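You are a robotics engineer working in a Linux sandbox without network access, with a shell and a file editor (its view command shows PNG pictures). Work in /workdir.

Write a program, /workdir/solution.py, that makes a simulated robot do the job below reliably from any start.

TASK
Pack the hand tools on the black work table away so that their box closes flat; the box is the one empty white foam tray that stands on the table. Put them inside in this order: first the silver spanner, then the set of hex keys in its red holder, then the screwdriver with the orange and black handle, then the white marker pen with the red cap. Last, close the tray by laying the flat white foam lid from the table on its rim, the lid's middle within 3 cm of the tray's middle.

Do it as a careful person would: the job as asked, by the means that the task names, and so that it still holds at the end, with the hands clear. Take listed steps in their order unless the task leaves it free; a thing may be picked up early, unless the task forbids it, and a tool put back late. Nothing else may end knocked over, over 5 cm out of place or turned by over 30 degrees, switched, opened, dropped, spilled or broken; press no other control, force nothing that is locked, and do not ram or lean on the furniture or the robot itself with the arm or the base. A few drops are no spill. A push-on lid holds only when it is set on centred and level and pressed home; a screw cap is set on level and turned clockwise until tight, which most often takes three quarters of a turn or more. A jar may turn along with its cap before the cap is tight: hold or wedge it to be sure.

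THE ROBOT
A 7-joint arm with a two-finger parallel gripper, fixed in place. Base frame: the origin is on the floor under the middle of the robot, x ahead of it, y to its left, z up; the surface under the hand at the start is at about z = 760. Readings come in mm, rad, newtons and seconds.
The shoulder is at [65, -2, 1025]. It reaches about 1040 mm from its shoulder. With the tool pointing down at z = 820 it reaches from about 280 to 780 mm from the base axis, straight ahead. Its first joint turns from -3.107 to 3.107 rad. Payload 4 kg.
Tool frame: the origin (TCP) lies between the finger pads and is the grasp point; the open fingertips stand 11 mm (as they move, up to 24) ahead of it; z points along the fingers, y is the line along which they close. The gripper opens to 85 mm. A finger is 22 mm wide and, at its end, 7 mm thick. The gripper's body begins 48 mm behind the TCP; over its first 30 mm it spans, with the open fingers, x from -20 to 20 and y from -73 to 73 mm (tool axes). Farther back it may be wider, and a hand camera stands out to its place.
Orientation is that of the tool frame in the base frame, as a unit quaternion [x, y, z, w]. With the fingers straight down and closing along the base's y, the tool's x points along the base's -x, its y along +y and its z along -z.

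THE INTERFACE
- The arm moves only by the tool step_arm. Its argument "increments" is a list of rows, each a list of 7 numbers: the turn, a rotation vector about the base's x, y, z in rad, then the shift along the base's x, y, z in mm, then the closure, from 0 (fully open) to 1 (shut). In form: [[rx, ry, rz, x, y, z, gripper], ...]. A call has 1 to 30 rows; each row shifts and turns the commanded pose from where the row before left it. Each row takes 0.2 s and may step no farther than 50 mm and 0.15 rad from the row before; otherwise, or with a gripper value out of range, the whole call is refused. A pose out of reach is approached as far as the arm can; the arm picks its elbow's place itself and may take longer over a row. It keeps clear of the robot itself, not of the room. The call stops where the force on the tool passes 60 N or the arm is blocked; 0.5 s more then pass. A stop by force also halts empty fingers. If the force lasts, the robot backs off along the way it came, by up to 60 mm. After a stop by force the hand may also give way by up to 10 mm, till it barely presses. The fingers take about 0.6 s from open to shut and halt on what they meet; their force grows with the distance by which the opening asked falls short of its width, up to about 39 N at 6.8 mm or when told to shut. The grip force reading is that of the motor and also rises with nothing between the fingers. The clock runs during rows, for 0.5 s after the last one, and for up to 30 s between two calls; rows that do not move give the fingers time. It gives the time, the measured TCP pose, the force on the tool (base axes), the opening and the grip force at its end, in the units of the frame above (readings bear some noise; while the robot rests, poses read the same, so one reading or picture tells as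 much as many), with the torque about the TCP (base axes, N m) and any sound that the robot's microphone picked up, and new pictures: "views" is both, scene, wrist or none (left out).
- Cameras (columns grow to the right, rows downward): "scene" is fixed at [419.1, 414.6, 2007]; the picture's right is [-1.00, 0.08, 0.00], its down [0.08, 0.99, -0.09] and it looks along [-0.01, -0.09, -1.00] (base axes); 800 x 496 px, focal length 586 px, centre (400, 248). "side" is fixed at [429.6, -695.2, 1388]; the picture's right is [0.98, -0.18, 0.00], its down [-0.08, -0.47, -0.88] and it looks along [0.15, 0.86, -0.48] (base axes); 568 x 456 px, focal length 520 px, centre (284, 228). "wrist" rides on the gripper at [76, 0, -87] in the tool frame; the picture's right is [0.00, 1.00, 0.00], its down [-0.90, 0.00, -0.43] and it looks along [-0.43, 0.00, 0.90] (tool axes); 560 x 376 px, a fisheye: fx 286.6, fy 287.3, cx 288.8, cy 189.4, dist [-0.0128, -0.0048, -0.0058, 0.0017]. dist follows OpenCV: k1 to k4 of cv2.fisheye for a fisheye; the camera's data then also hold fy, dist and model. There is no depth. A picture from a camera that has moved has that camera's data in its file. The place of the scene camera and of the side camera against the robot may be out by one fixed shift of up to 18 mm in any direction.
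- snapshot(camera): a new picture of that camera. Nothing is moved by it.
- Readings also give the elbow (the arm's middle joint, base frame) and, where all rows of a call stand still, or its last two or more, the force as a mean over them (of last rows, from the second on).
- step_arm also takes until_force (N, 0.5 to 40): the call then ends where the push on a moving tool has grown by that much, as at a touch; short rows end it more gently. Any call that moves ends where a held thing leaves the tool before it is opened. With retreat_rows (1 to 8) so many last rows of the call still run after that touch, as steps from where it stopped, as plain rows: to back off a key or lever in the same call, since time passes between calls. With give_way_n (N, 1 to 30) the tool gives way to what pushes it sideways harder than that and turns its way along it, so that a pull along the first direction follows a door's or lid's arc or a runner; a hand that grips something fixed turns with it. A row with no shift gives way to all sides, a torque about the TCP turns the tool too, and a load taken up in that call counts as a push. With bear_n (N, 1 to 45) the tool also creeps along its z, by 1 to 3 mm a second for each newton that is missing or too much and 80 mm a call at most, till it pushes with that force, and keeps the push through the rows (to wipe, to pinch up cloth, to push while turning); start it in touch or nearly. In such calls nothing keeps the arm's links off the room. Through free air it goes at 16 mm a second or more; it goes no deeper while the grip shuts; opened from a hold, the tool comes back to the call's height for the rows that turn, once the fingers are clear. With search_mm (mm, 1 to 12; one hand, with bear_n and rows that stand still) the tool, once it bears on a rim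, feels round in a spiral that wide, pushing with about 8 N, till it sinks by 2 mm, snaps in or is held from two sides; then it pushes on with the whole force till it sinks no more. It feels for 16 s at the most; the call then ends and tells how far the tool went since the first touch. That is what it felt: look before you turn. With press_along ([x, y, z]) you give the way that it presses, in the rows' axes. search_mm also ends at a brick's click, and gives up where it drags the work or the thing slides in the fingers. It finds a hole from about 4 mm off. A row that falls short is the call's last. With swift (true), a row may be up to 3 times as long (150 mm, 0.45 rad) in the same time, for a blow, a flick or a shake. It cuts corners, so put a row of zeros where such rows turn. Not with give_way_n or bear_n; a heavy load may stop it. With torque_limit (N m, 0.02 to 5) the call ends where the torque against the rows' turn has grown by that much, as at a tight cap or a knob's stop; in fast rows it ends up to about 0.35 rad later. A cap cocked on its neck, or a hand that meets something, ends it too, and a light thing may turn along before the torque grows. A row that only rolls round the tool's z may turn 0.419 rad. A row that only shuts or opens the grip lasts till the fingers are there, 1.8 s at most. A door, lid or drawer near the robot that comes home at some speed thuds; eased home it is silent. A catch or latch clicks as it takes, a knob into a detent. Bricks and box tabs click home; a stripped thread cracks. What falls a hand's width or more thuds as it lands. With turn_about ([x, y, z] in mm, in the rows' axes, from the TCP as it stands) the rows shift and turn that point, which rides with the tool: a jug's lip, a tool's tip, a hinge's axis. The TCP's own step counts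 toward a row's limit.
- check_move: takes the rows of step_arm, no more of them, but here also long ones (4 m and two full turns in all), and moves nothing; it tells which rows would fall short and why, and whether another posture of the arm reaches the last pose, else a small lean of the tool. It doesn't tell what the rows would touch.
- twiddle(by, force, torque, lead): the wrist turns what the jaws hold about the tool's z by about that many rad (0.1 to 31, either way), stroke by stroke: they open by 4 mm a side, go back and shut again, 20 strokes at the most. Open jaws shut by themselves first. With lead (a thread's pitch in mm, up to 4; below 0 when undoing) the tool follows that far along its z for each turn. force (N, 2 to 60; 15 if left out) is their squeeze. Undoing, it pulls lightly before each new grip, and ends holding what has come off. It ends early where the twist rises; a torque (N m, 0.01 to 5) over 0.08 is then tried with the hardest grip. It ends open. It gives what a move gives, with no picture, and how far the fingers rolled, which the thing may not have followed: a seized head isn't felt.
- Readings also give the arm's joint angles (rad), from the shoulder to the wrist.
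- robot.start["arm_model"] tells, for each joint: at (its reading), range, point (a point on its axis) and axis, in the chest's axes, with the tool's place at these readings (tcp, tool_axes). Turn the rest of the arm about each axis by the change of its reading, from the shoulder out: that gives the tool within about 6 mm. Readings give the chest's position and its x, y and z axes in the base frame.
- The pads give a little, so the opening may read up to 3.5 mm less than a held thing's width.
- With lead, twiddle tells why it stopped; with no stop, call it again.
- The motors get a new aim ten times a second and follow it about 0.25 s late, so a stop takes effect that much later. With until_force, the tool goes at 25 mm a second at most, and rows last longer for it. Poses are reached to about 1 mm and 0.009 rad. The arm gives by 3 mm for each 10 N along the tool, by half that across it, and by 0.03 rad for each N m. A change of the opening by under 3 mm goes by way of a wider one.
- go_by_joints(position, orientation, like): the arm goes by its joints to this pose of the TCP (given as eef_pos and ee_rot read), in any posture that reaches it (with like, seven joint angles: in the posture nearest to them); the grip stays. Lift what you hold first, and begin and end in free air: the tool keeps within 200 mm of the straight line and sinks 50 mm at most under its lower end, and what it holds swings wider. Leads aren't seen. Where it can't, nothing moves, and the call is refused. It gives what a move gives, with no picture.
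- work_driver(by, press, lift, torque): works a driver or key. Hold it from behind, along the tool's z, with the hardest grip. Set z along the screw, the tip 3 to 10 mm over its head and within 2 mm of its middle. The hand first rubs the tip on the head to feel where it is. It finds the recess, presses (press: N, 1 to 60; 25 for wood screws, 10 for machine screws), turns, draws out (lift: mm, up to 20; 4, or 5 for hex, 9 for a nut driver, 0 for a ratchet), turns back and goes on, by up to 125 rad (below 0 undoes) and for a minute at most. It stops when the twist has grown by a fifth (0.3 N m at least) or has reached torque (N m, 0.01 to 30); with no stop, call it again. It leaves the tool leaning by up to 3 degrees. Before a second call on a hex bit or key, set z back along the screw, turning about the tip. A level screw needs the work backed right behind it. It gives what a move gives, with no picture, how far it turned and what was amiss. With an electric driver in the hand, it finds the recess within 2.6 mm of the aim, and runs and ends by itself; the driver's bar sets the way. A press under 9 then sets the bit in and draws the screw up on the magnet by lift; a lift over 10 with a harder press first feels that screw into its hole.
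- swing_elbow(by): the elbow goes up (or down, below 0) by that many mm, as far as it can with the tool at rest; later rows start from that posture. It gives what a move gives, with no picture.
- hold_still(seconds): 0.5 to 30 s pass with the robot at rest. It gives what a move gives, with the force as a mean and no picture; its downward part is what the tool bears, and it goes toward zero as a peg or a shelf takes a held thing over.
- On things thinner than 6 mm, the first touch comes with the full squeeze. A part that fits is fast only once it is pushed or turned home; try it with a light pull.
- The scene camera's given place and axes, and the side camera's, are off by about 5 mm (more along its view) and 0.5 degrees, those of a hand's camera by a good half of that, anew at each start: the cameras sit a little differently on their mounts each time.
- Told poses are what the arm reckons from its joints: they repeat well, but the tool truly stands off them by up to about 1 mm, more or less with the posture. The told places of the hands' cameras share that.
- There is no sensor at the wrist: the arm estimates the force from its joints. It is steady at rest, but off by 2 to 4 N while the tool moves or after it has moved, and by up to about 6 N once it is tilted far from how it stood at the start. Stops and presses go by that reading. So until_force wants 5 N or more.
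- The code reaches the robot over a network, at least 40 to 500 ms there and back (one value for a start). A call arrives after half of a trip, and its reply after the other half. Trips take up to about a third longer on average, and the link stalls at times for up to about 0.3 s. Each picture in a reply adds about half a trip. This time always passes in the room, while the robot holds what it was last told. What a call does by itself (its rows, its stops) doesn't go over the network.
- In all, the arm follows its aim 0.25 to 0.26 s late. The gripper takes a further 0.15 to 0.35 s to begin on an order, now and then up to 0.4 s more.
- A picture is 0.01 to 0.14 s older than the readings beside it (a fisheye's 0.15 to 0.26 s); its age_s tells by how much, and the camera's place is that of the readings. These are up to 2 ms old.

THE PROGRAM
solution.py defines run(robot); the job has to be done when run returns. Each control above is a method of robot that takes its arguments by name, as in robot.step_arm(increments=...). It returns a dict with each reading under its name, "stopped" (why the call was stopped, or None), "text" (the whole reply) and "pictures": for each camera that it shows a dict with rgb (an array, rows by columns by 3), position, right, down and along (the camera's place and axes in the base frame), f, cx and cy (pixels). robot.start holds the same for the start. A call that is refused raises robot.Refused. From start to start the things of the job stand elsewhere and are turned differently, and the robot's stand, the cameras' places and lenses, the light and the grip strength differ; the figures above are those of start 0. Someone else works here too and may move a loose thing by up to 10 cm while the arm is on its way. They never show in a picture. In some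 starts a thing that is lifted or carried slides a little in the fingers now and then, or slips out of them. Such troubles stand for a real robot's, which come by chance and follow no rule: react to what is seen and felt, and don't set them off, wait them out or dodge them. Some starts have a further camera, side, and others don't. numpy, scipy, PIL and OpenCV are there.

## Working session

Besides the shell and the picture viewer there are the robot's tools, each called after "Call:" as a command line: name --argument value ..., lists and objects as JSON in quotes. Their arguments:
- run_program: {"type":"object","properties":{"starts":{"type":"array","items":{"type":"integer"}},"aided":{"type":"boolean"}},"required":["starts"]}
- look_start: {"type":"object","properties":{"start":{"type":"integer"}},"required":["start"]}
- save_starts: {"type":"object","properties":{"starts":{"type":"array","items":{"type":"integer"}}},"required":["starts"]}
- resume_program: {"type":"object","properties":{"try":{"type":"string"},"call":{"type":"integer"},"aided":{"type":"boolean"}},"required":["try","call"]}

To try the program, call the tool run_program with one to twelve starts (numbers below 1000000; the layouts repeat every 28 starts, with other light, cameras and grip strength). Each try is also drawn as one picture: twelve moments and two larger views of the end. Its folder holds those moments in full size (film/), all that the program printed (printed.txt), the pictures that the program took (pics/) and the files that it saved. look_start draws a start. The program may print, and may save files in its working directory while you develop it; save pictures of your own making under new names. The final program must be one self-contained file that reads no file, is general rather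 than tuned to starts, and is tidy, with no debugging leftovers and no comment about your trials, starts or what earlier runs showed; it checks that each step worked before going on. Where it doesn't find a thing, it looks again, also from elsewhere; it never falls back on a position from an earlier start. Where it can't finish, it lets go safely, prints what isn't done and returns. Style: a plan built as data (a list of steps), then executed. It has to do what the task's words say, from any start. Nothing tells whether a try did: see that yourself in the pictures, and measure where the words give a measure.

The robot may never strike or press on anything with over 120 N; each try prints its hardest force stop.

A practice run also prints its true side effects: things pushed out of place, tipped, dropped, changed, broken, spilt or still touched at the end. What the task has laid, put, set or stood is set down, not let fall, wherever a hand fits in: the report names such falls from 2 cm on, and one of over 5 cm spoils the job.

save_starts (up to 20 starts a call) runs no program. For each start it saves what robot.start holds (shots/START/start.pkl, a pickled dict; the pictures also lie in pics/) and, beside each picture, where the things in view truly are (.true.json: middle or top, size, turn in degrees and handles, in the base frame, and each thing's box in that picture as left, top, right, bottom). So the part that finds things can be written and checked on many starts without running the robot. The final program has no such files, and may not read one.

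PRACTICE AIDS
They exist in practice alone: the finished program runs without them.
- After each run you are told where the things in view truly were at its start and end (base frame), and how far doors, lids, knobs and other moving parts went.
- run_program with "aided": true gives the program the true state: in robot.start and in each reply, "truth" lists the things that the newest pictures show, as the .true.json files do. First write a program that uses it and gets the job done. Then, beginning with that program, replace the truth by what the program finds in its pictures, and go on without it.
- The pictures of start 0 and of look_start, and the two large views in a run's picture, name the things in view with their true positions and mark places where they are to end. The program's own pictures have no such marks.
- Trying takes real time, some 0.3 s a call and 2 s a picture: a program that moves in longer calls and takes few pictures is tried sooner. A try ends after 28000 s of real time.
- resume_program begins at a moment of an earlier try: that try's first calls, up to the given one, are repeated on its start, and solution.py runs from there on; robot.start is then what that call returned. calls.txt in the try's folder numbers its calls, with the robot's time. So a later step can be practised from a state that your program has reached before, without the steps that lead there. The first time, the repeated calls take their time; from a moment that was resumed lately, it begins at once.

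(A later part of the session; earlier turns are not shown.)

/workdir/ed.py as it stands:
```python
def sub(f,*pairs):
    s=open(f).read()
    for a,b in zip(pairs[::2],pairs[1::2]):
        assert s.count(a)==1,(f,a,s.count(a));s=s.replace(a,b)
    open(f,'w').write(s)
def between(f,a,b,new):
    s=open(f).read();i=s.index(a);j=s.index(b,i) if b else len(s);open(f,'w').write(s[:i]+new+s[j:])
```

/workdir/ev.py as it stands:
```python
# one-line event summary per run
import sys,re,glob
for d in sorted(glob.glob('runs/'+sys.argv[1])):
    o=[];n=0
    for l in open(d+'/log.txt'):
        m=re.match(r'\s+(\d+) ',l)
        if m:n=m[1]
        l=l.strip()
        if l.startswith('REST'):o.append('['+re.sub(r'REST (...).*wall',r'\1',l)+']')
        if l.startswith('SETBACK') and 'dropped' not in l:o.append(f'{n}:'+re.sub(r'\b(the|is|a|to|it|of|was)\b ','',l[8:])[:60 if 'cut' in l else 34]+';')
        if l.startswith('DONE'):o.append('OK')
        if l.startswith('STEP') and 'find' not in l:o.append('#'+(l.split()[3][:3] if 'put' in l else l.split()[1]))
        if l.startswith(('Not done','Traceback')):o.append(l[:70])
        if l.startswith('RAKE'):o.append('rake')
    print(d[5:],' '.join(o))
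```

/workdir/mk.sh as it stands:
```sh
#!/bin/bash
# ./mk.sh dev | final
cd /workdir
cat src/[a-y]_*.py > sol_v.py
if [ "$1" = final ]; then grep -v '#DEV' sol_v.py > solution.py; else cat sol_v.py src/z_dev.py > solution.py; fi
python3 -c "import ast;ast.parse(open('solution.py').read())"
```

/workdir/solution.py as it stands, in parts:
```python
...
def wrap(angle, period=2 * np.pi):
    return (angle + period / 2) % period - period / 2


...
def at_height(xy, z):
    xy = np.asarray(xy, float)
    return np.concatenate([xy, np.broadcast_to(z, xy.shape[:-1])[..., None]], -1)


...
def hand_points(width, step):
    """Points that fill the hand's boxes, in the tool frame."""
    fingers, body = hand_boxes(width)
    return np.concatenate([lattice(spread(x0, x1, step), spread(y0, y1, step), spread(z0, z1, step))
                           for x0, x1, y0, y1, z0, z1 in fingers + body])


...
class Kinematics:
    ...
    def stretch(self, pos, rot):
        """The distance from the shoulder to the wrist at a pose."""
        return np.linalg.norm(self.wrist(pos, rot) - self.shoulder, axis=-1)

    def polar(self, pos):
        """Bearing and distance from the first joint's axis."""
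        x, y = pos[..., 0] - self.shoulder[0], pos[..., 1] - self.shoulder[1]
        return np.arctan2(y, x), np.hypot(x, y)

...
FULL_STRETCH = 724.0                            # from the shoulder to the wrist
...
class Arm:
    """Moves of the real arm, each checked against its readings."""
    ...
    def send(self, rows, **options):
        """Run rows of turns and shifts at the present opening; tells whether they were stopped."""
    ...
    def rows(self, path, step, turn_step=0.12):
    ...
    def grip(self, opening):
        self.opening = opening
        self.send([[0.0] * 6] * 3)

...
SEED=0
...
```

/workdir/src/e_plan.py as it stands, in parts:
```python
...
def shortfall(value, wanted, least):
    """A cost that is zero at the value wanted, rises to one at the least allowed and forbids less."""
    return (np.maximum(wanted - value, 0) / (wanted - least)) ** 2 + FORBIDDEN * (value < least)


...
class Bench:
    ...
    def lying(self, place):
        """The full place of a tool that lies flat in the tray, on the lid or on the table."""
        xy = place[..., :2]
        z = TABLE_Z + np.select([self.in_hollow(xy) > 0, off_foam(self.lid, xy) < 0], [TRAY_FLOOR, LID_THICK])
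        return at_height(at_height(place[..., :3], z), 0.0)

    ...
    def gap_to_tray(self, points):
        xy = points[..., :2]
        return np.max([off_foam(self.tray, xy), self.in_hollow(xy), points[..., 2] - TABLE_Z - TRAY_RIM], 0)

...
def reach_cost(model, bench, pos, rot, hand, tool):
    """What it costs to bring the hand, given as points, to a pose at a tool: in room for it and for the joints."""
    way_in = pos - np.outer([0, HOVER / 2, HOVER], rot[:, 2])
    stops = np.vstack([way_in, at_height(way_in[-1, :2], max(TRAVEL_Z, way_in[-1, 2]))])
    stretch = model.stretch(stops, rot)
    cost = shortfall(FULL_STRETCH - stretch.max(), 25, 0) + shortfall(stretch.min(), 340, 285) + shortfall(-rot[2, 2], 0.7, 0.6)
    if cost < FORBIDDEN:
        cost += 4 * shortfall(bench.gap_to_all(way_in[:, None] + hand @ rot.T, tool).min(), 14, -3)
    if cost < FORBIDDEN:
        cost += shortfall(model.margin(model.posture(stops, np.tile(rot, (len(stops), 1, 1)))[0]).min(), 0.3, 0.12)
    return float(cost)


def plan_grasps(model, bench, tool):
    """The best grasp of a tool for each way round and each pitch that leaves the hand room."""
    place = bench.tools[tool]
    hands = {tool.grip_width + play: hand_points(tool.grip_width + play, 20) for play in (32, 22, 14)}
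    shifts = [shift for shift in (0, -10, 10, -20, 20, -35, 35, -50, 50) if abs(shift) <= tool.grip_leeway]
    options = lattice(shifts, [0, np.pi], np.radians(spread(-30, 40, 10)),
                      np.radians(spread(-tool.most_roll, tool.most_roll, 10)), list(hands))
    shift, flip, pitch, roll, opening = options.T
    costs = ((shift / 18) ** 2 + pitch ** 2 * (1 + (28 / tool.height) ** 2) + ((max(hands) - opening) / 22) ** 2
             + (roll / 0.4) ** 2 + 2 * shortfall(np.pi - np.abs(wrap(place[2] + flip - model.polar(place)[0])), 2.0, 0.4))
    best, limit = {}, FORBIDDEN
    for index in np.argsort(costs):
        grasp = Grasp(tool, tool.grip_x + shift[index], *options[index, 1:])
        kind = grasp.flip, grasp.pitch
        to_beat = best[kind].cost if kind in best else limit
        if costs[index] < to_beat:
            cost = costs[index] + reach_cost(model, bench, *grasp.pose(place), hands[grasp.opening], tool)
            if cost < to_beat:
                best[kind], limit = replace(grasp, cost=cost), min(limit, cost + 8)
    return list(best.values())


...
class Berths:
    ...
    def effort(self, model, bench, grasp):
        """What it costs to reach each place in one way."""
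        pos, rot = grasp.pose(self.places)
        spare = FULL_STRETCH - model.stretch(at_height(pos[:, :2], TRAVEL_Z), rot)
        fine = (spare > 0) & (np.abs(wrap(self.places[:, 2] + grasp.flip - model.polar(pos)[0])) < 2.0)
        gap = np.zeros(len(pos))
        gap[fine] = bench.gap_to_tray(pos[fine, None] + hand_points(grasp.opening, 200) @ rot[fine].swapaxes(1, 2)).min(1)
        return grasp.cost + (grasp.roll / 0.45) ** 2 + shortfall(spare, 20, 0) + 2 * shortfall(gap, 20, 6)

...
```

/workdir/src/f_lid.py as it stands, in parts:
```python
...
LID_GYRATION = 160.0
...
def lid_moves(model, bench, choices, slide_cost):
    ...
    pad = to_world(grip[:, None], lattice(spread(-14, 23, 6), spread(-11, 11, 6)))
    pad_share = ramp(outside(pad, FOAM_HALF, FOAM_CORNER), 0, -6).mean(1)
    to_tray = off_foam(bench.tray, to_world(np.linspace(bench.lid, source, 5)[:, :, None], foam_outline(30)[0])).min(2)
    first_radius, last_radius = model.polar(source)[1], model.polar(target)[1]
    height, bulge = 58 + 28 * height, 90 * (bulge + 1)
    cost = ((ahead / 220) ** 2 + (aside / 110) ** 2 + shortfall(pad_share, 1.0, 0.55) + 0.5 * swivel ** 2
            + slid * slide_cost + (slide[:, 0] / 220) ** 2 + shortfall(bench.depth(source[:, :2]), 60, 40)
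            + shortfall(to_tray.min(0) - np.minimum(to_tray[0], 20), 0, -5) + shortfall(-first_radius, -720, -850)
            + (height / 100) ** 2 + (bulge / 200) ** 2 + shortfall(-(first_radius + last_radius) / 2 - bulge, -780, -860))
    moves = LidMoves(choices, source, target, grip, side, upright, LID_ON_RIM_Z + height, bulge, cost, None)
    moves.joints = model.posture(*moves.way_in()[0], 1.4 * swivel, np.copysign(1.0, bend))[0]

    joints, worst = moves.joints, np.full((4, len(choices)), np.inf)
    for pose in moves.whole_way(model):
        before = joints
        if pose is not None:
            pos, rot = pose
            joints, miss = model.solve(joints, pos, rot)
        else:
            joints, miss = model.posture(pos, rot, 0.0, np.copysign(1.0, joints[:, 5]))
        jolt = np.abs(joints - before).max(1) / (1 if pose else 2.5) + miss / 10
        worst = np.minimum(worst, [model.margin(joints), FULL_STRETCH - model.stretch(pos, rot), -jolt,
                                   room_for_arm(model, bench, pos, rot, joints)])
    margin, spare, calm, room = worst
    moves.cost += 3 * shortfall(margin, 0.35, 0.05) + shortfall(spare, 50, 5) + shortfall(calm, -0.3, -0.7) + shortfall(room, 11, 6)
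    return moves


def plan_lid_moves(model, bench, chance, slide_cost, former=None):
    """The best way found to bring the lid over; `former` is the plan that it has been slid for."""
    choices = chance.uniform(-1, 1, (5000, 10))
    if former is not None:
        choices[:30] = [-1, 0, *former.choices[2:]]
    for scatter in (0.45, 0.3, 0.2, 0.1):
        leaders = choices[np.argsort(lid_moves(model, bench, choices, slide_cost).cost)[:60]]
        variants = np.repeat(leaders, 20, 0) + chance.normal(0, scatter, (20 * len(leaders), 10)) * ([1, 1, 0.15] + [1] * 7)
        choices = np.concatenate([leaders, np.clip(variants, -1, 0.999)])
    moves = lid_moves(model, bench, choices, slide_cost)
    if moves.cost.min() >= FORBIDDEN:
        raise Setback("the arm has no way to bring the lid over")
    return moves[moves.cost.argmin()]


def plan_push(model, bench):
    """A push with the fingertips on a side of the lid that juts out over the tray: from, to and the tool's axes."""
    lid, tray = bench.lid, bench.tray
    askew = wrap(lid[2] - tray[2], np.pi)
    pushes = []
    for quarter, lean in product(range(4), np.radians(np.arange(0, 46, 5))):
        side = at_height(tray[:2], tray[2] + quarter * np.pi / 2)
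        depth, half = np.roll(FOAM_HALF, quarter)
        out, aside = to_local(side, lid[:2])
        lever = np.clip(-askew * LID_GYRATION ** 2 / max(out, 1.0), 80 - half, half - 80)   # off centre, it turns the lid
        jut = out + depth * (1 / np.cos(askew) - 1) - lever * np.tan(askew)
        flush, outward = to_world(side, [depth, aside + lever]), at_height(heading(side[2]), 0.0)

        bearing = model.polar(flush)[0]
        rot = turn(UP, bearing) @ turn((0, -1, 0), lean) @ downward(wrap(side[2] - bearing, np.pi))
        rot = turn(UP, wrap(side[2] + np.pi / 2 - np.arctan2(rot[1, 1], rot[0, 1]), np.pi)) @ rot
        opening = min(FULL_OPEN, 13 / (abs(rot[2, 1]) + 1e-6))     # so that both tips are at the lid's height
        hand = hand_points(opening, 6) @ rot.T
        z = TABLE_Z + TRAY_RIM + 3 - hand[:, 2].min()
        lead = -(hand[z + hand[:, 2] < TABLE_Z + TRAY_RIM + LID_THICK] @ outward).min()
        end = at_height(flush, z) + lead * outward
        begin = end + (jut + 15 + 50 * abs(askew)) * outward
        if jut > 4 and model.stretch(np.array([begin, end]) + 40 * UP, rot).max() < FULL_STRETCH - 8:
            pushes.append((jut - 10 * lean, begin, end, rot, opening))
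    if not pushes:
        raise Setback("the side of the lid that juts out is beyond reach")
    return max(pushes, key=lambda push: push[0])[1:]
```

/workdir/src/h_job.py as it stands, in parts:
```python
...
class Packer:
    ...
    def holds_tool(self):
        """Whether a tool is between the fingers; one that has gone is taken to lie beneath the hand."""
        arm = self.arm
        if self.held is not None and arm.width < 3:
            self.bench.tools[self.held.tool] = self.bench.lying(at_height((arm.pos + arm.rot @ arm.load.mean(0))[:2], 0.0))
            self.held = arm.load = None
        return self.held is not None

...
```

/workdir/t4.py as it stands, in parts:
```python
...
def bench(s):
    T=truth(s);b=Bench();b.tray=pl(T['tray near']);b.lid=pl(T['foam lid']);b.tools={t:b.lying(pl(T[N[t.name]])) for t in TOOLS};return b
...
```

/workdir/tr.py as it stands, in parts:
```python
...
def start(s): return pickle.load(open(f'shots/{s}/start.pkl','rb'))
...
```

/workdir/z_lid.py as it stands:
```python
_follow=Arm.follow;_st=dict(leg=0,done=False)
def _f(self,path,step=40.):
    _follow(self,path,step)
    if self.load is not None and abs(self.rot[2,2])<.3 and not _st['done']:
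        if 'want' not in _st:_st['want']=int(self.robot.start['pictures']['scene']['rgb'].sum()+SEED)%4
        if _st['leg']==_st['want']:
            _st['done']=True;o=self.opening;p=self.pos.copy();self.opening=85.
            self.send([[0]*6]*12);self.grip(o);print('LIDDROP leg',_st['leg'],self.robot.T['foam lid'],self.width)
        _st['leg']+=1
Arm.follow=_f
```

```bash
cd /workdir && python3 - <<'E'
from ed import *
sub('src/e_plan.py',"""    cost = shortfall(FULL_STRETCH - stretch.max(), 25, 0) + shortfall(stretch.min(), 340, 285) + shortfall(-rot[2, 2], 0.7, 0.6)
""","""    cost = (shortfall(FULL_STRETCH - stretch.max(), 25, 0) + shortfall(stretch.min(), 340, 285)
            + shortfall(-rot[2, 2], 0.7, 0.6))
""","""    costs = ((shift / 18) ** 2 + pitch ** 2 * (1 + (28 / tool.height) ** 2) + ((max(hands) - opening) / 22) ** 2
             + (roll / 0.4) ** 2 + 2 * shortfall(np.pi - np.abs(wrap(place[2] + flip - model.polar(place)[0])), 2.0, 0.4))
""","""    twist = np.abs(wrap(place[2] + flip - model.polar(place)[0]))
    costs = ((shift / 18) ** 2 + pitch ** 2 * (1 + (28 / tool.height) ** 2) + ((max(hands) - opening) / 22) ** 2
             + (roll / 0.4) ** 2 + 2 * shortfall(np.pi - twist, 2.0, 0.4))
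""","""        gap = np.zeros(len(pos))
        gap[fine] = bench.gap_to_tray(pos[fine, None] + hand_points(grasp.opening, 200) @ rot[fine].swapaxes(1, 2)).min(1)
""","""        gap, hand = np.zeros(len(pos)), hand_points(grasp.opening, 200)
        gap[fine] = bench.gap_to_tray(pos[fine, None] + hand @ rot[fine].swapaxes(1, 2)).min(1)
""")
sub('src/f_lid.py',"""            + (height / 100) ** 2 + (bulge / 200) ** 2 + shortfall(-(first_radius + last_radius) / 2 - bulge, -780, -860))
""","""            + (height / 100) ** 2 + (bulge / 200) ** 2
            + shortfall(-(first_radius + last_radius) / 2 - bulge, -780, -860))
""","""    moves.cost += 3 * shortfall(margin, 0.35, 0.05) + shortfall(spare, 50, 5) + shortfall(calm, -0.3, -0.7) + shortfall(room, 11, 6)
""","""    moves.cost += (3 * shortfall(margin, 0.35, 0.05) + shortfall(spare, 50, 5) + shortfall(calm, -0.3, -0.7)
                   + shortfall(room, 11, 6))
""","""        variants = np.repeat(leaders, 20, 0) + chance.normal(0, scatter, (20 * len(leaders), 10)) * ([1, 1, 0.15] + [1] * 7)
""","""        variants = np.repeat(leaders, 20, 0)
        variants += chance.normal(0, scatter, variants.shape) * ([1, 1, 0.15] + [1] * 7)
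""","""        lever = np.clip(-askew * LID_GYRATION ** 2 / max(out, 1.0), 80 - half, half - 80)   # off centre, it turns the lid
""","""        lever = np.clip(-askew * LID_GYRATION ** 2 / max(out, 1.0), 80 - half, half - 80)   # to turn the lid square
""")
sub('src/h_job.py',"""            self.bench.tools[self.held.tool] = self.bench.lying(at_height((arm.pos + arm.rot @ arm.load.mean(0))[:2], 0.0))
""","""            middle = arm.pos + arm.rot @ arm.load.mean(0)
            self.bench.tools[self.held.tool] = self.bench.lying(at_height(middle[:2], 0.0))
""")
E
./mk.sh final; awk 'length>120' solution.py | wc -l; ./mk.sh; (echo SEED=0; cat z_lid.py) >> solution.py
```

```text
0
```

Call:
run_program --starts '[40,41,42,43,44,45,46,47]' --aided true

```text
start 40: the program ran to its end; ended at 428 s after 225 calls; force stops 0; side effects: none; picture: runs/025_start40/film.png
truly, at the start (base frame, mm): spanner middle [185.0, 437.0, 764.0], turned -11.0 degrees; tray near top [530.0, 573.0, 781.0], turned -45.0 degrees; hex key set middle [272.0, 306.0, 774.0], turned -116.0 degrees; cross screwdriver middle [452.0, 287.0, 775.0], turned 76.0 degrees; marker pen middle [512.0, 36.0, 769.0], turned 123.0 degrees; foam lid middle [694.0, 127.0, 773.0], turned -45.0 degrees; rim of the white tray top [530.0, 573.0, 870.0], turned -44.0 degrees; white tray middle [530.0, 573.0, 815.0], turned -45.0 degrees
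truly, at the end (base frame, mm): spanner middle [442.0, 664.0, 785.0], turned -134.0 degrees; hex key set middle [479.0, 604.0, 795.0], turned -135.0 degrees; cross screwdriver middle [587.0, 591.0, 796.0], turned 122.0 degrees; marker pen middle [555.0, 538.0, 790.0], turned -85.0 degrees; foam lid middle [531.0, 585.0, 883.0], turned -45.0 degrees; rim of the white tray top [530.0, 573.0, 870.0], turned -44.0 degrees; white tray middle [530.0, 573.0, 815.0], turned -45.0 degrees
truly, parts that move: spray bottle trigger turns from 0 (shut) to 20 (open) degrees: -0 at the start, -0 to -0 on the way, -0 at the end; emergency stop slides from 0 (shut) to 8 (open) mm: 0 at the start, 0 to 0 on the way, 0 at the end

start 41: the program ran to its end; ended at 294 s after 198 calls; force stops 0; side effects: none; picture: runs/025_start41/film.png
truly, at the start (base frame, mm): spanner middle [90.0, 624.0, 764.0], turned -87.0 degrees; tray near top [530.0, 573.0, 781.0], turned -45.0 degrees; hex key set middle [249.0, 448.0, 774.0], turned -132.0 degrees; cross screwdriver middle [339.0, 383.0, 775.0], turned -136.0 degrees; marker pen middle [513.0, 258.0, 769.0], turned -167.0 degrees; foam lid middle [788.0, -57.0, 773.0], turned -45.0 degrees; rim of the white tray top [530.0, 573.0, 870.0], turned -44.0 degrees
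truly, at the end (base frame, mm): spanner middle [533.0, 659.0, 785.0], turned -45.0 degrees; hex key set middle [445.0, 622.0, 795.0], turned -124.0 degrees; cross screwdriver middle [539.0, 526.0, 796.0], turned -75.0 degrees; marker pen middle [606.0, 515.0, 790.0], turned -104.0 degrees; foam lid middle [536.0, 571.0, 883.0], turned -45.0 degrees; rim of the white tray top [530.0, 573.0, 870.0], turned -44.0 degrees; white tray middle [530.0, 573.0, 815.0], turned -45.0 degrees
truly, parts that move: spray bottle trigger turns from 0 (shut) to 20 (open) degrees: -0 at the start, -0 to -0 on the way, -0 at the end

start 42: the program ran to its end; ended at 331 s after 180 calls; force stops 0; side effects: none; picture: runs/025_start42/film.png
truly, at the start (base frame, mm): spanner middle [-9.0, 671.0, 764.0], turned 106.0 degrees; tray near top [517.0, 608.0, 781.0], turned 44.0 degrees; hex key set middle [108.0, 513.0, 774.0], turned -127.0 degrees; cross screwdriver middle [271.0, 260.0, 775.0], turned -99.0 degrees; marker pen middle [508.0, 276.0, 769.0], turned -143.0 degrees; foam lid middle [578.0, -8.0, 773.0], turned -45.0 degrees; rim of the white tray top [517.0, 608.0, 870.0], turned 45.0 degrees
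truly, at the end (base frame, mm): spanner middle [446.0, 618.0, 785.0], turned 34.0 degrees; hex key set middle [562.0, 691.0, 795.0], turned -78.0 degrees; cross screwdriver middle [517.0, 538.0, 796.0], turned -134.0 degrees; marker pen middle [463.0, 563.0, 790.0], turned -137.0 degrees; foam lid middle [515.0, 616.0, 883.0], turned 44.0 degrees; rim of the white tray top [517.0, 608.0, 870.0], turned 45.0 degrees; white tray middle [517.0, 608.0, 815.0], turned 44.0 degrees
truly, parts that move: spray bottle trigger turns from 0 (shut) to 20 (open) degrees: -0 at the start, -0 to -0 on the way, -0 at the end; emergency stop slides from 0 (shut) to 8 (open) mm: 0 at the start, 0 to 0 on the way, 0 at the end; right feed button slides from 0 (shut) to 4 (open) mm: -0 at the start, -0 to -0 on the way, -0 at the end; left feed button slides from 0 (shut) to 4 (open) mm: -0 at the start, -0 to -0 on the way, -0 at the end; feed direction switch turns from 0 (shut) to 60 (open) degrees: 0 at the start, 0 to 0 on the way, 0 at the end; dark guide wheel turns from 0 (shut) to 360 (open) degrees: 0 at the start, 0 to 0 on the way, 0 at the end; load button slides from 0 (shut) to 4 (open) mm: -0 at the start, -0 to -0 on the way, -0 at the end

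start 43: the program ran to its end; ended at 330 s after 183 calls; force stops 0; side effects: none; picture: runs/025_start43/film.png
truly, at the start (base frame, mm): spanner middle [158.0, 448.0, 764.0], turned -37.0 degrees; tray near top [590.0, 642.0, 781.0], turned -49.0 degrees; hex key set middle [279.0, 443.0, 774.0], turned 157.0 degrees; cross screwdriver middle [417.0, 361.0, 775.0], turned 45.0 degrees; marker pen middle [488.0, 331.0, 769.0], turned -151.0 degrees; foam lid middle [777.0, 26.0, 773.0], turned -45.0 degrees; rim of the white tray top [590.0, 642.0, 870.0], turned -48.0 degrees
truly, at the end (base frame, mm): spanner middle [546.0, 712.0, 785.0], turned 81.0 degrees; hex key set middle [603.0, 652.0, 795.0], turned -110.0 degrees; cross screwdriver middle [653.0, 672.0, 811.0], turned 124.0 degrees; marker pen middle [677.0, 557.0, 790.0], turned -149.0 degrees; foam lid middle [599.0, 642.0, 883.0], turned -49.0 degrees; rim of the white tray top [590.0, 642.0, 870.0], turned -48.0 degrees; white tray middle [590.0, 642.0, 815.0], turned -49.0 degrees
truly, parts that move: emergency stop slides from 0 (shut) to 8 (open) mm: 0 at the start, 0 to 0 on the way, 0 at the end; right feed button slides from 0 (shut) to 4 (open) mm: -0 at the start, -0 to -0 on the way, -0 at the end; left feed button slides from 0 (shut) to 4 (open) mm: -0 at the start, -0 to -0 on the way, -0 at the end; feed direction switch turns from 0 (shut) to 60 (open) degrees: 0 at the start, 0 to 0 on the way, 0 at the end

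start 44: the program ran to its end; ended at 407 s after 240 calls; force stops 0; side effects: none; picture: runs/025_start44/film.png
truly, at the start (base frame, mm): spanner middle [22.0, 602.0, 764.0], turned 140.0 degrees; tray near top [484.0, 574.0, 781.0], turned -76.0 degrees; hex key set middle [176.0, 368.0, 774.0], turned -177.0 degrees; cross screwdriver middle [268.0, 421.0, 775.0], turned -42.0 degrees; marker pen middle [361.0, 149.0, 769.0], turned -23.0 degrees; foam lid middle [761.0, 72.0, 773.0], turned -45.0 degrees; rim of the white tray top [484.0, 574.0, 870.0], turned -75.0 degrees
truly, at the end (base frame, mm): spanner middle [455.0, 683.0, 785.0], turned 15.0 degrees; hex key set middle [461.0, 613.0, 795.0], turned -167.0 degrees; cross screwdriver middle [539.0, 562.0, 789.0], turned 91.0 degrees; marker pen middle [478.0, 499.0, 790.0], turned 74.0 degrees; foam lid middle [486.0, 575.0, 883.0], turned -76.0 degrees; rim of the white tray top [484.0, 574.0, 870.0], turned -75.0 degrees; white tray middle [484.0, 574.0, 815.0], turned -76.0 degrees
truly, parts that move: spray bottle trigger turns from 0 (shut) to 20 (open) degrees: -0 at the start, -0 to -0 on the way, -0 at the end; emergency stop slides from 0 (shut) to 8 (open) mm: 0 at the start, 0 to 0 on the way, 0 at the end; right feed button slides from 0 (shut) to 4 (open) mm: -0 at the start, -0 to -0 on the way, -0 at the end; left feed button slides from 0 (shut) to 4 (open) mm: -0 at the start, -0 to -0 on the way, -0 at the end; feed direction switch turns from 0 (shut) to 60 (open) degrees: 0 at the start, 0 to 0 on the way, 0 at the end; load button slides from 0 (shut) to 4 (open) mm: -0 at the start, -0 to -0 on the way, -0 at the end; purge button slides from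 0 (shut) to 4 (open) mm: -0 at the start, -0 to -0 on the way, -0 at the end

start 45: the program ran to its end; ended at 400 s after 209 calls; force stops 0; side effects: none; picture: runs/025_start45/film.png
truly, at the start (base frame, mm): spanner middle [372.0, 431.0, 764.0], turned 14.0 degrees; tray near top [730.0, 30.0, 781.0], turned -90.0 degrees; hex key set middle [501.0, 48.0, 774.0], turned -95.0 degrees; cross screwdriver middle [425.0, -154.0, 775.0], turned 173.0 degrees; marker pen middle [441.0, -91.0, 769.0], turned 177.0 degrees; foam lid middle [528.0, -628.0, 773.0], turned -90.0 degrees; rim of the white tray top [730.0, 30.0, 870.0], turned -89.0 degrees; white tray middle [730.0, 30.0, 815.0], turned -90.0 degrees; sponge middle [605.0, 400.0, 776.0]
truly, at the end (base frame, mm): spanner middle [675.0, -1.0, 785.0], turned 80.0 degrees; hex key set middle [716.0, 145.0, 795.0], turned -170.0 degrees; cross screwdriver middle [789.0, 5.0, 796.0], turned -78.0 degrees; marker pen middle [729.0, -37.0, 790.0], turned -90.0 degrees; foam lid middle [733.0, 31.0, 883.0], turned -90.0 degrees; rim of the white tray top [730.0, 30.0, 870.0], turned -89.0 degrees; white tray middle [730.0, 30.0, 815.0], turned -90.0 degrees
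truly, parts that move: spray bottle trigger turns from 0 (shut) to 20 (open) degrees: -0 at the start, -0 to -0 on the way, -0 at the end

start 46: the program ran to its end; ended at 340 s after 195 calls; force stops 0; side effects: none; picture: runs/025_start46/film.png
truly, at the start (base frame, mm): spanner middle [73.0, 506.0, 764.0], turned -70.0 degrees; tray near top [519.0, 571.0, 781.0], turned -47.0 degrees; hex key set middle [188.0, 578.0, 774.0], turned -127.0 degrees; cross screwdriver middle [312.0, 393.0, 775.0], turned 81.0 degrees; marker pen middle [396.0, 187.0, 769.0], turned 1.0 degrees; foam lid middle [723.0, 135.0, 773.0], turned -45.0 degrees; rim of the white tray top [519.0, 571.0, 870.0], turned -46.0 degrees
truly, at the end (base frame, mm): spanner middle [591.0, 490.0, 785.0], turned -136.0 degrees; hex key set middle [460.0, 654.0, 795.0], turned -108.0 degrees; cross screwdriver middle [485.0, 586.0, 796.0], turned 161.0 degrees; marker pen middle [564.0, 636.0, 789.0], turned 142.0 degrees; foam lid middle [520.0, 582.0, 883.0], turned -47.0 degrees; rim of the white tray top [519.0, 571.0, 870.0], turned -46.0 degrees; white tray middle [519.0, 571.0, 815.0], turned -47.0 degrees
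truly, parts that move: emergency stop slides from 0 (shut) to 8 (open) mm: 0 at the start, 0 to 0 on the way, 0 at the end

start 47: the program ran to its end; ended at 339 s after 205 calls; force stops 0; side effects: none; picture: runs/025_start47/film.png
truly, at the start (base frame, mm): spanner middle [40.0, 542.0, 764.0], turned -11.0 degrees; tray near top [622.0, 573.0, 781.0], turned 95.0 degrees; hex key set middle [201.0, 519.0, 774.0], turned -144.0 degrees; cross screwdriver middle [372.0, 263.0, 775.0], turned -103.0 degrees; marker pen middle [463.0, 94.0, 769.0], turned 138.0 degrees; foam lid middle [752.0, -31.0, 773.0], turned -45.0 degrees; rim of the white tray top [622.0, 573.0, 870.0], turned 96.0 degrees
truly, at the end (base frame, mm): spanner middle [621.0, 561.0, 785.0], turned -173.0 degrees; hex key set middle [627.0, 633.0, 795.0], turned -145.0 degrees; cross screwdriver middle [624.0, 549.0, 796.0], turned 46.0 degrees; marker pen middle [639.0, 481.0, 790.0], turned -155.0 degrees; foam lid middle [624.0, 567.0, 883.0], turned -85.0 degrees; rim of the white tray top [622.0, 573.0, 870.0], turned 96.0 degrees; white tray middle [622.0, 573.0, 815.0], turned 95.0 degrees
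truly, parts that move: spray bottle trigger turns from 0 (shut) to 20 (open) degrees: -0 at the start, -0 to -0 on the way, -0 at the end; emergency stop slides from 0 (shut) to 8 (open) mm: 0 at the start, 0 to 0 on the way, 0 at the end; feed direction switch turns from 0 (shut) to 60 (open) degrees: 0 at the start, 0 to 0 on the way, 0 at the end
```

```bash
cd /workdir && python3 ev.py '025_*'; grep -h LIDDROP runs/025_*/log.txt; for s in 43 44; do echo == $s; grep -E "TRUE (cross|hex|span|mark)|PLAN|STEP|SETB" runs/025_start$s/log.txt | cut -c1-150 | head -60; done
```

```text
025_start40 #spa 34:has slipped out fingers; #hex #scr 99:move cut short (stopped in row 1: held thing left tool; comm; #mar #lay #centre #take
025_start41 #spa #hex #scr 83:screwdriver no longer where was; #mar #lay #centre #take
025_start42 #spa #hex #scr #mar #lay #centre #take
025_start43 #spa #hex #scr #mar #lay #centre #take
025_start44 #spa 34:move cut short (stopped in row 3: held thing left tool; comm; #hex #scr 99:move cut short (stopped in row 3: held thing left tool; comm; 114:move cut short (stopped in row 2: held thing left tool; comm; #mar #lay #centre #take
025_start45 #spa 32:spanner no longer where was; #hex #scr #mar #lay #centre #take
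025_start46 #spa #hex #scr #mar #lay #centre #take
025_start47 #spa 33:spanner not between fingers; #hex #scr #mar #lay #centre #take
LIDDROP leg 2 (543.0, 458.0, 911.0, -45.0, 1) 25.2
LIDDROP leg 2 (628.0, 461.0, 927.0, -45.0, 0) 25.2
LIDDROP leg 2 (650.0, 455.0, 916.0, 25.0, 1) 25.2
LIDDROP leg 1 (727.0, 378.0, 913.0, -49.0, 0) 25.4
LIDDROP leg 2 (609.0, 506.0, 949.0, -71.0, 1) 25.2
LIDDROP leg 0 (709.0, -444.0, 952.0, -90.0, 0) 25.2
LIDDROP leg 1 (556.0, 366.0, 915.0, -46.0, 0) 25.4
LIDDROP leg 1 (763.0, 338.0, 954.0, -79.0, 1) 25.1
== 43
      TRUE spanner [158, 448, 764, -37, 1]
      TRUE hex key set [279, 443, 774, 157, 0]
      TRUE cross screwd [417, 361, 775, 45, 0]
      TRUE marker pen [488, 331, 769, -151, 0]
STEP find the tray
STEP find the lid
STEP find the table's edge
STEP put the spanner into the tray
PLAN spanner 3.0 [ 0. 40.  0. 10.] 46.0 [548.61 716.2    7.69 781.     0.  ]
      TRUE spanner [139, 462, 790, -38, 1]
      TRUE spanner [139, 461, 913, -38, 1]
      TRUE spanner [546, 712, 913, 80, 10]
      TRUE spanner [548, 712, 821, 80, 10]
      TRUE spanner [547, 712, 788, 80, 9]
      TRUE spanner [546, 712, 785, 81, 1]
STEP put the hex key set into the tray
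PLAN hex key set 0.0 [180.  30.   0.   0.] 68.0 [603.24 652.4    4.37 781.     0.  ]
      TRUE hex key set [263, 451, 804, 157, 0]
      TRUE hex key set [264, 449, 923, 157, 0]
      TRUE hex key set [602, 652, 923, -110, 1]
      TRUE hex key set [601, 652, 825, -110, 0]
      TRUE hex key set [602, 652, 796, -110, 0]
STEP put the screwdriver into the tray
PLAN screwdriver -50.0 [  0.  20.   0. -30.] 53.0 [651.85 675.59   8.39 781.     0.  ]
      TRUE cross screwd [409, 354, 807, 46, 1]
      TRUE cross screwd [409, 353, 924, 46, 1]
      TRUE cross screwd [648, 669, 924, 122, 31]
      TRUE cross screwd [648, 669, 837, 122, 31]
      TRUE cross screwd [646, 667, 814, 123, 30]
      TRUE cross screwd [653, 672, 811, 124, 25]
STEP put the marker pen into the tray
PLAN marker pen 0.0 [180.  30.   0.  20.] 50.0 [685.2  556.69   3.68 781.     0.  ]
      TRUE marker pen [472, 323, 800, -151, 1]
      TRUE marker pen [472, 323, 916, -151, 1]
      TRUE marker pen [676, 557, 918, -149, 21]
      TRUE marker pen [677, 557, 826, -149, 21]
      TRUE marker pen [677, 557, 796, -149, 21]
      TRUE marker pen [677, 557, 790, -149, 18]
STEP lay the lid on the tray
LIDPLAN 1.549407478868458 [543.83  70.45] [ 19.   123.5    4.55] 913.917286686198 16.153858891117785 [-0.95  0.92 -0.02  1.88  1.56 -1.55  1.23]
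LIDPLAN 0.5184316720539138 [545.44  70.47] [ 19.   123.5    4.51] 913.0 23.8645548753241 [-0.97  0.92 -0.06  1.9   1.55 -1.51  1.24]
STEP centre the lid
STEP take the hand away
== 44
      TRUE spanner [22, 602, 764, 140, 1]
      TRUE hex key set [176, 368, 774, -177, 0]
      TRUE cross screwd [268, 421, 775, -42, 0]
      TRUE marker pen [361, 149, 769, -23, 0]
STEP find the tray
STEP find the lid
STEP find the table's edge
STEP put the spanner into the tray
PLAN spanner 3.0 [ 0. 10.  0. 20.] 46.0 [456.67 682.71   6.52 781.     0.  ]
      TRUE spanner [27, 598, 797, 140, 1]
      TRUE spanner [28, 597, 764, 141, 1]
SETBACK a move was cut short (stopped in row 3: the held thing left the tool; the commanded pose is now the measured one)
PLAN spanner 3.0 [ 0. 10.  0. 20.] 46.0 [456.67 682.71   6.52 781.     0.  ]
      TRUE spanner [34, 592, 797, 141, 1]
      TRUE spanner [33, 592, 913, 141, 1]
      TRUE spanner [457, 681, 915, 14, 20]
      TRUE spanner [455, 681, 821, 15, 20]
      TRUE spanner [456, 681, 793, 15, 20]
      TRUE spanner [455, 683, 785, 15, 1]
STEP put the hex key set into the tray
PLAN hex key set 0.0 [180.  10.   0. -10.] 68.0 [460.79 611.64   3.38 781.     0.  ]
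      TRUE hex key set [169, 368, 808, -177, 0]
      TRUE hex key set [169, 367, 923, -177, 0]
      TRUE hex key set [460, 614, 918, -166, 10]
      TRUE hex key set [461, 612, 820, -166, 10]
      TRUE hex key set [461, 613, 798, -166, 10]
      TRUE hex key set [461, 613, 795, -167, 0]
STEP put the screwdriver into the tray
PLAN screwdriver -50.0 [  0.   0.   0. -20.] 63.0 [540.64 559.21   7.92 781.     0.  ]
      TRUE cross screwd [266, 421, 808, -44, 1]
      TRUE cross screwd [275, 441, 773, -47, 79]
SETBACK a move was cut short (stopped in row 3: the held thing left the tool; the commanded pose is now the measured one)
PLAN screwdriver -50.0 [  0.   0.   0. -20.] 63.0 [540.64 559.21   7.92 781.     0.  ]
      TRUE cross screwd [286, 453, 768, -55, 155]
      TRUE cross screwd [289, 455, 768, -58, 173]
SETBACK a move was cut short (stopped in row 2: the held thing left the tool; the commanded pose is now the measured one)
PLAN screwdriver -50.0 [  0.   0.   0. -20.] 63.0 [540.64 559.21   7.92 781.     0.  ]
      TRUE cross screwd [290, 455, 803, -58, 172]
      TRUE cross screwd [290, 454, 920, -58, 172]
      TRUE cross screwd [540, 565, 921, 91, 167]
      TRUE cross screwd [540, 563, 827, 91, 167]
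      TRUE cross screwd [540, 563, 797, 91, 167]
      TRUE cross screwd [539, 562, 789, 91, 173]
STEP put the marker pen into the tray
PLAN marker pen 0.0 [ 0.  0.  0. 10.] 50.0 [474.95 499.78   7.57 781.     0.  ]
      TRUE marker pen [361, 150, 769, -24, 3]
      TRUE marker pen [360, 148, 804, -24, 3]
      TRUE marker pen [361, 148, 919, -24, 3]
      TRUE marker pen [476, 501, 918, 74, 11]
      TRUE marker pen [477, 499, 822, 74, 11]
      TRUE marker pen [477, 500, 793, 74, 11]
      TRUE marker pen [478, 499, 790, 74, 18]
STEP lay the lid on the tray
LIDPLAN 2.3959666534909414 [531.03  71.86] [ -7.   123.5    4.71] 951.6122250365656 128.06331507681926 [-1.29  1.04 -0.31  1.57  2.   -1.53  0.96]
LIDPLAN 3.3094882405513086 [555.87  71.6 ] [ -3.   123.5    4.68] 952.7238610797774 114.89802910901001 [-1.1   1.02 -0.    1.53  1.81 -1.73  1.  ]
LIDPLAN 1.2732443189798606 [554.56  74.01] [  1.   123.5    4.65] 951.7057719670854 117.07176825330457 [-1.09  1.01  0.02  1.57  1.79 -1.73  1.02]
STEP centre the lid
STEP take the hand away
```

```bash
cd /workdir && cat > z_lid.py <<'E'
_follow=Arm.follow;_st=dict(leg=0,done=False)
def _f(self,path,step=40.):
    _follow(self,path,step)
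    if self.load is not None and abs(self.rot[2,2])<.3 and not _st['done']:
        if 'want' not in _st:_st['want']=int(self.robot.start['pictures']['scene']['rgb'].sum()+SEED)%4
        if _st['leg']==_st['want']:
            _st['done']=True;o=self.opening;p=self.pos.copy();self.opening=70.
            self.send([[0]*6]*5)
            for _ in range(3):
                self.send(self.rows([(p-40*self.rot[:,2],self.rot)],45)+[[0]*6]*2)
            self.grip(o);print('LIDDROP leg',_st['leg'],self.robot.T['foam lid'],self.width)
        _st['leg']+=1
Arm.follow=_f
E
./mk.sh; (echo SEED=0; cat z_lid.py) >> solution.py
```

```text
(no output)
```

Call:
run_program --starts '[48,49,50,51,52,53,54,55]' --aided true

```text
start 48: the program ran to its end; ended at 295 s after 189 calls; force stops 0; side effects: none; picture: runs/026_start48/film.png
truly, at the start (base frame, mm): spanner middle [14.0, 625.0, 764.0], turned 53.0 degrees; tray near top [568.0, 613.0, 781.0], turned 145.0 degrees; hex key set middle [91.0, 523.0, 774.0], turned 143.0 degrees; cross screwdriver middle [387.0, 291.0, 775.0], turned 55.0 degrees; marker pen middle [521.0, 244.0, 769.0], turned -142.0 degrees; foam lid middle [734.0, 3.0, 773.0], turned -45.0 degrees; rim of the white tray top [568.0, 613.0, 870.0], turned 146.0 degrees
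truly, at the end (base frame, mm): spanner middle [463.0, 681.0, 785.0], turned 56.0 degrees; hex key set middle [523.0, 646.0, 795.0], turned 65.0 degrees; cross screwdriver middle [625.0, 650.0, 796.0], turned 134.0 degrees; marker pen middle [587.0, 594.0, 789.0], turned -75.0 degrees; foam lid middle [568.0, 620.0, 883.0], turned -35.0 degrees; rim of the white tray top [568.0, 613.0, 870.0], turned 146.0 degrees; white tray middle [568.0, 613.0, 815.0], turned 145.0 degrees
truly, parts that move: emergency stop slides from 0 (shut) to 8 (open) mm: 0 at the start, 0 to 0 on the way, 0 at the end; spray bottle trigger turns from 0 (shut) to 20 (open) degrees: -0 at the start, -0 to -0 on the way, -0 at the end; right feed button slides from 0 (shut) to 4 (open) mm: -0 at the start, -0 to -0 on the way, -0 at the end; left feed button slides from 0 (shut) to 4 (open) mm: -0 at the start, -0 to -0 on the way, -0 at the end; feed direction switch turns from 0 (shut) to 60 (open) degrees: 0 at the start, 0 to 0 on the way, 0 at the end; dark guide wheel turns from 0 (shut) to 360 (open) degrees: 0 at the start, 0 to 0 on the way, 0 at the end

start 49: the program ran to its end; ended at 326 s after 212 calls; force stops 0; side effects: none; picture: runs/026_start49/film.png
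truly, at the start (base frame, mm): spanner middle [164.0, 522.0, 764.0], turned -54.0 degrees; tray near top [520.0, 606.0, 781.0], turned -40.0 degrees; hex key set middle [332.0, 445.0, 774.0], turned 45.0 degrees; cross screwdriver middle [383.0, 336.0, 775.0], turned 10.0 degrees; marker pen middle [486.0, 245.0, 769.0], turned -107.0 degrees; foam lid middle [735.0, 129.0, 773.0], turned -45.0 degrees; rim of the white tray top [520.0, 606.0, 870.0], turned -39.0 degrees
truly, at the end (base frame, mm): spanner middle [434.0, 677.0, 785.0], turned -140.0 degrees; hex key set middle [508.0, 649.0, 795.0], turned 20.0 degrees; cross screwdriver middle [527.0, 597.0, 796.0], turned 179.0 degrees; marker pen middle [605.0, 533.0, 790.0], turned -151.0 degrees; foam lid middle [516.0, 610.0, 883.0], turned -41.0 degrees; rim of the white tray top [520.0, 606.0, 870.0], turned -39.0 degrees; white tray middle [520.0, 606.0, 815.0], turned -40.0 degrees
truly, parts that move: spray bottle trigger turns from 0 (shut) to 20 (open) degrees: -0 at the start, -0 to -0 on the way, -0 at the end; emergency stop slides from 0 (shut) to 8 (open) mm: 0 at the start, 0 to 0 on the way, 0 at the end; feed direction switch turns from 0 (shut) to 60 (open) degrees: 0 at the start, 0 to 0 on the way, 0 at the end

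start 50: the program ran to its end; ended at 1084 s after 654 calls; force stops 1, the hardest at 62 N; side effects: lid broken; picture: runs/026_start50/film.png
truly, at the start (base frame, mm): spanner middle [198.0, 465.0, 764.0], turned -144.0 degrees; tray near top [517.0, 600.0, 781.0], turned -141.0 degrees; hex key set middle [157.0, 553.0, 774.0], turned -103.0 degrees; cross screwdriver middle [348.0, 354.0, 775.0], turned 128.0 degrees; marker pen middle [261.0, 342.0, 769.0], turned -43.0 degrees; foam lid middle [613.0, 65.0, 773.0], turned -45.0 degrees; rim of the white tray top [517.0, 600.0, 870.0], turned -140.0 degrees
truly, at the end (base frame, mm): spanner middle [449.0, 638.0, 785.0], turned -140.0 degrees; tray near top [512.0, 608.0, 781.0], turned -141.0 degrees; hex key set middle [573.0, 659.0, 795.0], turned -171.0 degrees; cross screwdriver middle [542.0, 599.0, 796.0], turned 10.0 degrees; marker pen middle [491.0, 520.0, 791.0], turned -150.0 degrees; foam lid middle [525.0, 42.0, 765.0], turned -70.0 degrees; rim of the white tray top [512.0, 608.0, 870.0], turned -140.0 degrees; white tray middle [512.0, 608.0, 815.0], turned -141.0 degrees
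truly, parts that move: emergency stop slides from 0 (shut) to 8 (open) mm: 0 at the start, 0 to 0 on the way, 0 at the end; spray bottle trigger turns from 0 (shut) to 20 (open) degrees: -0 at the start, -0 to -0 on the way, -0 at the end; right feed button slides from 0 (shut) to 4 (open) mm: -0 at the start, -0 to -0 on the way, -0 at the end; left feed button slides from 0 (shut) to 4 (open) mm: -0 at the start, -0 to -0 on the way, -0 at the end; feed direction switch turns from 0 (shut) to 60 (open) degrees: 0 at the start, 0 to 0 on the way, 0 at the end; load button slides from 0 (shut) to 4 (open) mm: -0 at the start, -0 to -0 on the way, -0 at the end

start 51: the program ran to its end; ended at 455 s after 250 calls; force stops 0; side effects: none; picture: runs/026_start51/film.png
truly, at the start (base frame, mm): spanner middle [117.0, 535.0, 764.0], turned 82.0 degrees; tray near top [495.0, 608.0, 781.0], turned -45.0 degrees; hex key set middle [208.0, 420.0, 774.0], turned -86.0 degrees; cross screwdriver middle [303.0, 326.0, 775.0], turned 19.0 degrees; marker pen middle [507.0, 294.0, 769.0], turned 135.0 degrees; foam lid middle [716.0, -36.0, 773.0], turned -45.0 degrees; rim of the white tray top [495.0, 608.0, 870.0], turned -44.0 degrees
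truly, at the end (base frame, mm): spanner middle [409.0, 691.0, 785.0], turned 35.0 degrees; tray near top [495.0, 608.0, 781.0], turned -45.0 degrees; hex key set middle [476.0, 663.0, 795.0], turned -166.0 degrees; cross screwdriver middle [467.0, 616.0, 796.0], turned 162.0 degrees; marker pen middle [570.0, 538.0, 789.0], turned -125.0 degrees; foam lid middle [509.0, 626.0, 883.0], turned -48.0 degrees; rim of the white tray top [495.0, 608.0, 870.0], turned -44.0 degrees; white tray middle [495.0, 608.0, 815.0], turned -45.0 degrees
truly, parts that move: spray bottle trigger turns from 0 (shut) to 20 (open) degrees: -0 at the start, -0 to -0 on the way, -0 at the end; emergency stop slides from 0 (shut) to 8 (open) mm: 0 at the start, 0 to 0 on the way, 0 at the end; right feed button slides from 0 (shut) to 4 (open) mm: -0 at the start, -0 to -0 on the way, -0 at the end

start 52: the program ran to its end; ended at 489 s after 268 calls; force stops 0; side effects: none; picture: runs/026_start52/film.png
truly, at the start (base frame, mm): spanner middle [138.0, 490.0, 764.0], turned 142.0 degrees; tray near top [673.0, 546.0, 781.0], turned 70.0 degrees; hex key set middle [288.0, 567.0, 774.0], turned 121.0 degrees; cross screwdriver middle [496.0, 328.0, 775.0], turned -50.0 degrees; marker pen middle [476.0, 125.0, 769.0], turned 117.0 degrees; foam lid middle [867.0, 117.0, 773.0], turned -45.0 degrees; rim of the white tray top [673.0, 546.0, 870.0], turned 72.0 degrees
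truly, at the end (base frame, mm): spanner middle [696.0, 479.0, 785.0], turned 82.0 degrees; tray near top [673.0, 546.0, 781.0], turned 70.0 degrees; hex key set middle [714.0, 634.0, 795.0], turned 11.0 degrees; cross screwdriver middle [648.0, 586.0, 796.0], turned 85.0 degrees; marker pen middle [584.0, 506.0, 789.0], turned 70.0 degrees; foam lid middle [670.0, 546.0, 883.0], turned -109.0 degrees; rim of the white tray top [673.0, 546.0, 870.0], turned 72.0 degrees; white tray middle [673.0, 546.0, 815.0], turned 70.0 degrees
truly, parts that move: spray bottle trigger turns from 0 (shut) to 20 (open) degrees: -0 at the start, -0 to -0 on the way, -0 at the end; emergency stop slides from 0 (shut) to 8 (open) mm: 0 at the start, 0 to 0 on the way, 0 at the end; right feed button slides from 0 (shut) to 4 (open) mm: -0 at the start, -0 to -0 on the way, -0 at the end; feed direction switch turns from 0 (shut) to 60 (open) degrees: 0 at the start, 0 to 0 on the way, 0 at the end; dark guide wheel turns from 0 (shut) to 360 (open) degrees: 0 at the start, 0 to 0 on the way, 0 at the end; left feed button slides from 0 (shut) to 4 (open) mm: -0 at the start, -0 to -0 on the way, -0 at the end

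start 53: the program ran to its end; ended at 427 s after 266 calls; force stops 0; side effects: none; picture: runs/026_start53/film.png
truly, at the start (base frame, mm): spanner middle [38.0, 479.0, 764.0], turned -102.0 degrees; tray near top [565.0, 559.0, 781.0], turned -139.0 degrees; hex key set middle [212.0, 345.0, 774.0], turned 152.0 degrees; cross screwdriver middle [355.0, 236.0, 775.0], turned 176.0 degrees; marker pen middle [504.0, 179.0, 769.0], turned 43.0 degrees; foam lid middle [848.0, -53.0, 773.0], turned -45.0 degrees; rim of the white tray top [565.0, 559.0, 870.0], turned -138.0 degrees
truly, at the end (base frame, mm): spanner middle [497.0, 571.0, 785.0], turned -139.0 degrees; tray near top [566.0, 559.0, 781.0], turned -139.0 degrees; hex key set middle [517.0, 503.0, 795.0], turned 61.0 degrees; cross screwdriver middle [582.0, 511.0, 793.0], turned -130.0 degrees; marker pen middle [601.0, 625.0, 790.0], turned 51.0 degrees; foam lid middle [565.0, 564.0, 883.0], turned 40.0 degrees; rim of the white tray top [566.0, 559.0, 870.0], turned -138.0 degrees; white tray middle [566.0, 559.0, 815.0], turned -139.0 degrees
truly, parts that move: spray bottle trigger turns from 0 (shut) to 20 (open) degrees: -0 at the start, -0 to -0 on the way, -0 at the end; emergency stop slides from 0 (shut) to 8 (open) mm: 0 at the start, 0 to 0 on the way, 0 at the end; right feed button slides from 0 (shut) to 4 (open) mm: -0 at the start, -0 to -0 on the way, -0 at the end; left feed button slides from 0 (shut) to 4 (open) mm: -0 at the start, -0 to -0 on the way, -0 at the end; feed direction switch turns from 0 (shut) to 60 (open) degrees: 0 at the start, 0 to 0 on the way, 0 at the end; dark guide wheel turns from 0 (shut) to 360 (open) degrees: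 0 at the start, 0 to 0 on the way, 0 at the end

start 54: the program ran to its end; ended at 321 s after 213 calls; force stops 0; side effects: none; picture: runs/026_start54/film.png
truly, at the start (base frame, mm): spanner middle [163.0, 455.0, 764.0], turned -128.0 degrees; tray near top [543.0, 583.0, 781.0], turned -37.0 degrees; hex key set middle [193.0, 632.0, 774.0], turned 52.0 degrees; cross screwdriver middle [341.0, 299.0, 775.0], turned 22.0 degrees; marker pen middle [484.0, 192.0, 769.0], turned 22.0 degrees; foam lid middle [728.0, 83.0, 773.0], turned -45.0 degrees; rim of the white tray top [543.0, 583.0, 870.0], turned -35.0 degrees
truly, at the end (base frame, mm): spanner middle [535.0, 587.0, 785.0], turned -66.0 degrees; tray near top [543.0, 583.0, 781.0], turned -37.0 degrees; hex key set middle [437.0, 627.0, 795.0], turned 65.0 degrees; cross screwdriver middle [554.0, 657.0, 796.0], turned 132.0 degrees; marker pen middle [634.0, 513.0, 789.0], turned 64.0 degrees; foam lid middle [542.0, 581.0, 883.0], turned -37.0 degrees; rim of the white tray top [543.0, 583.0, 870.0], turned -35.0 degrees; white tray middle [543.0, 583.0, 815.0], turned -37.0 degrees
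truly, parts that move: spray bottle trigger turns from 0 (shut) to 20 (open) degrees: -0 at the start, -0 to -0 on the way, -0 at the end; emergency stop slides from 0 (shut) to 8 (open) mm: 0 at the start, 0 to 0 on the way, 0 at the end; right feed button slides from 0 (shut) to 4 (open) mm: -0 at the start, -0 to -0 on the way, -0 at the end; left feed button slides from 0 (shut) to 4 (open) mm: -0 at the start, -0 to -0 on the way, -0 at the end; load button slides from 0 (shut) to 4 (open) mm: -0 at the start, -0 to -0 on the way, -0 at the end; feed direction switch turns from 0 (shut) to 60 (open) degrees: 0 at the start, 0 to 0 on the way, 0 at the end

start 55: the program ran to its end; ended at 343 s after 214 calls; force stops 0; side effects: none; picture: runs/026_start55/film.png
truly, at the start (base frame, mm): spanner middle [126.0, 438.0, 764.0], turned -44.0 degrees; tray near top [495.0, 538.0, 781.0], turned -45.0 degrees; hex key set middle [298.0, 418.0, 774.0], turned -108.0 degrees; cross screwdriver middle [285.0, 243.0, 775.0], turned 54.0 degrees; marker pen middle [380.0, 221.0, 769.0], turned -159.0 degrees; foam lid middle [704.0, 130.0, 773.0], turned -45.0 degrees; rim of the white tray top [495.0, 538.0, 870.0], turned -44.0 degrees
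truly, at the end (base frame, mm): spanner middle [474.0, 560.0, 785.0], turned -94.0 degrees; hex key set middle [412.0, 597.0, 795.0], turned -115.0 degrees; cross screwdriver middle [571.0, 555.0, 796.0], turned 125.0 degrees; marker pen middle [532.0, 481.0, 790.0], turned -85.0 degrees; foam lid middle [495.0, 542.0, 883.0], turned -45.0 degrees; rim of the white tray top [495.0, 538.0, 870.0], turned -44.0 degrees; white tray middle [495.0, 538.0, 815.0], turned -45.0 degrees
```

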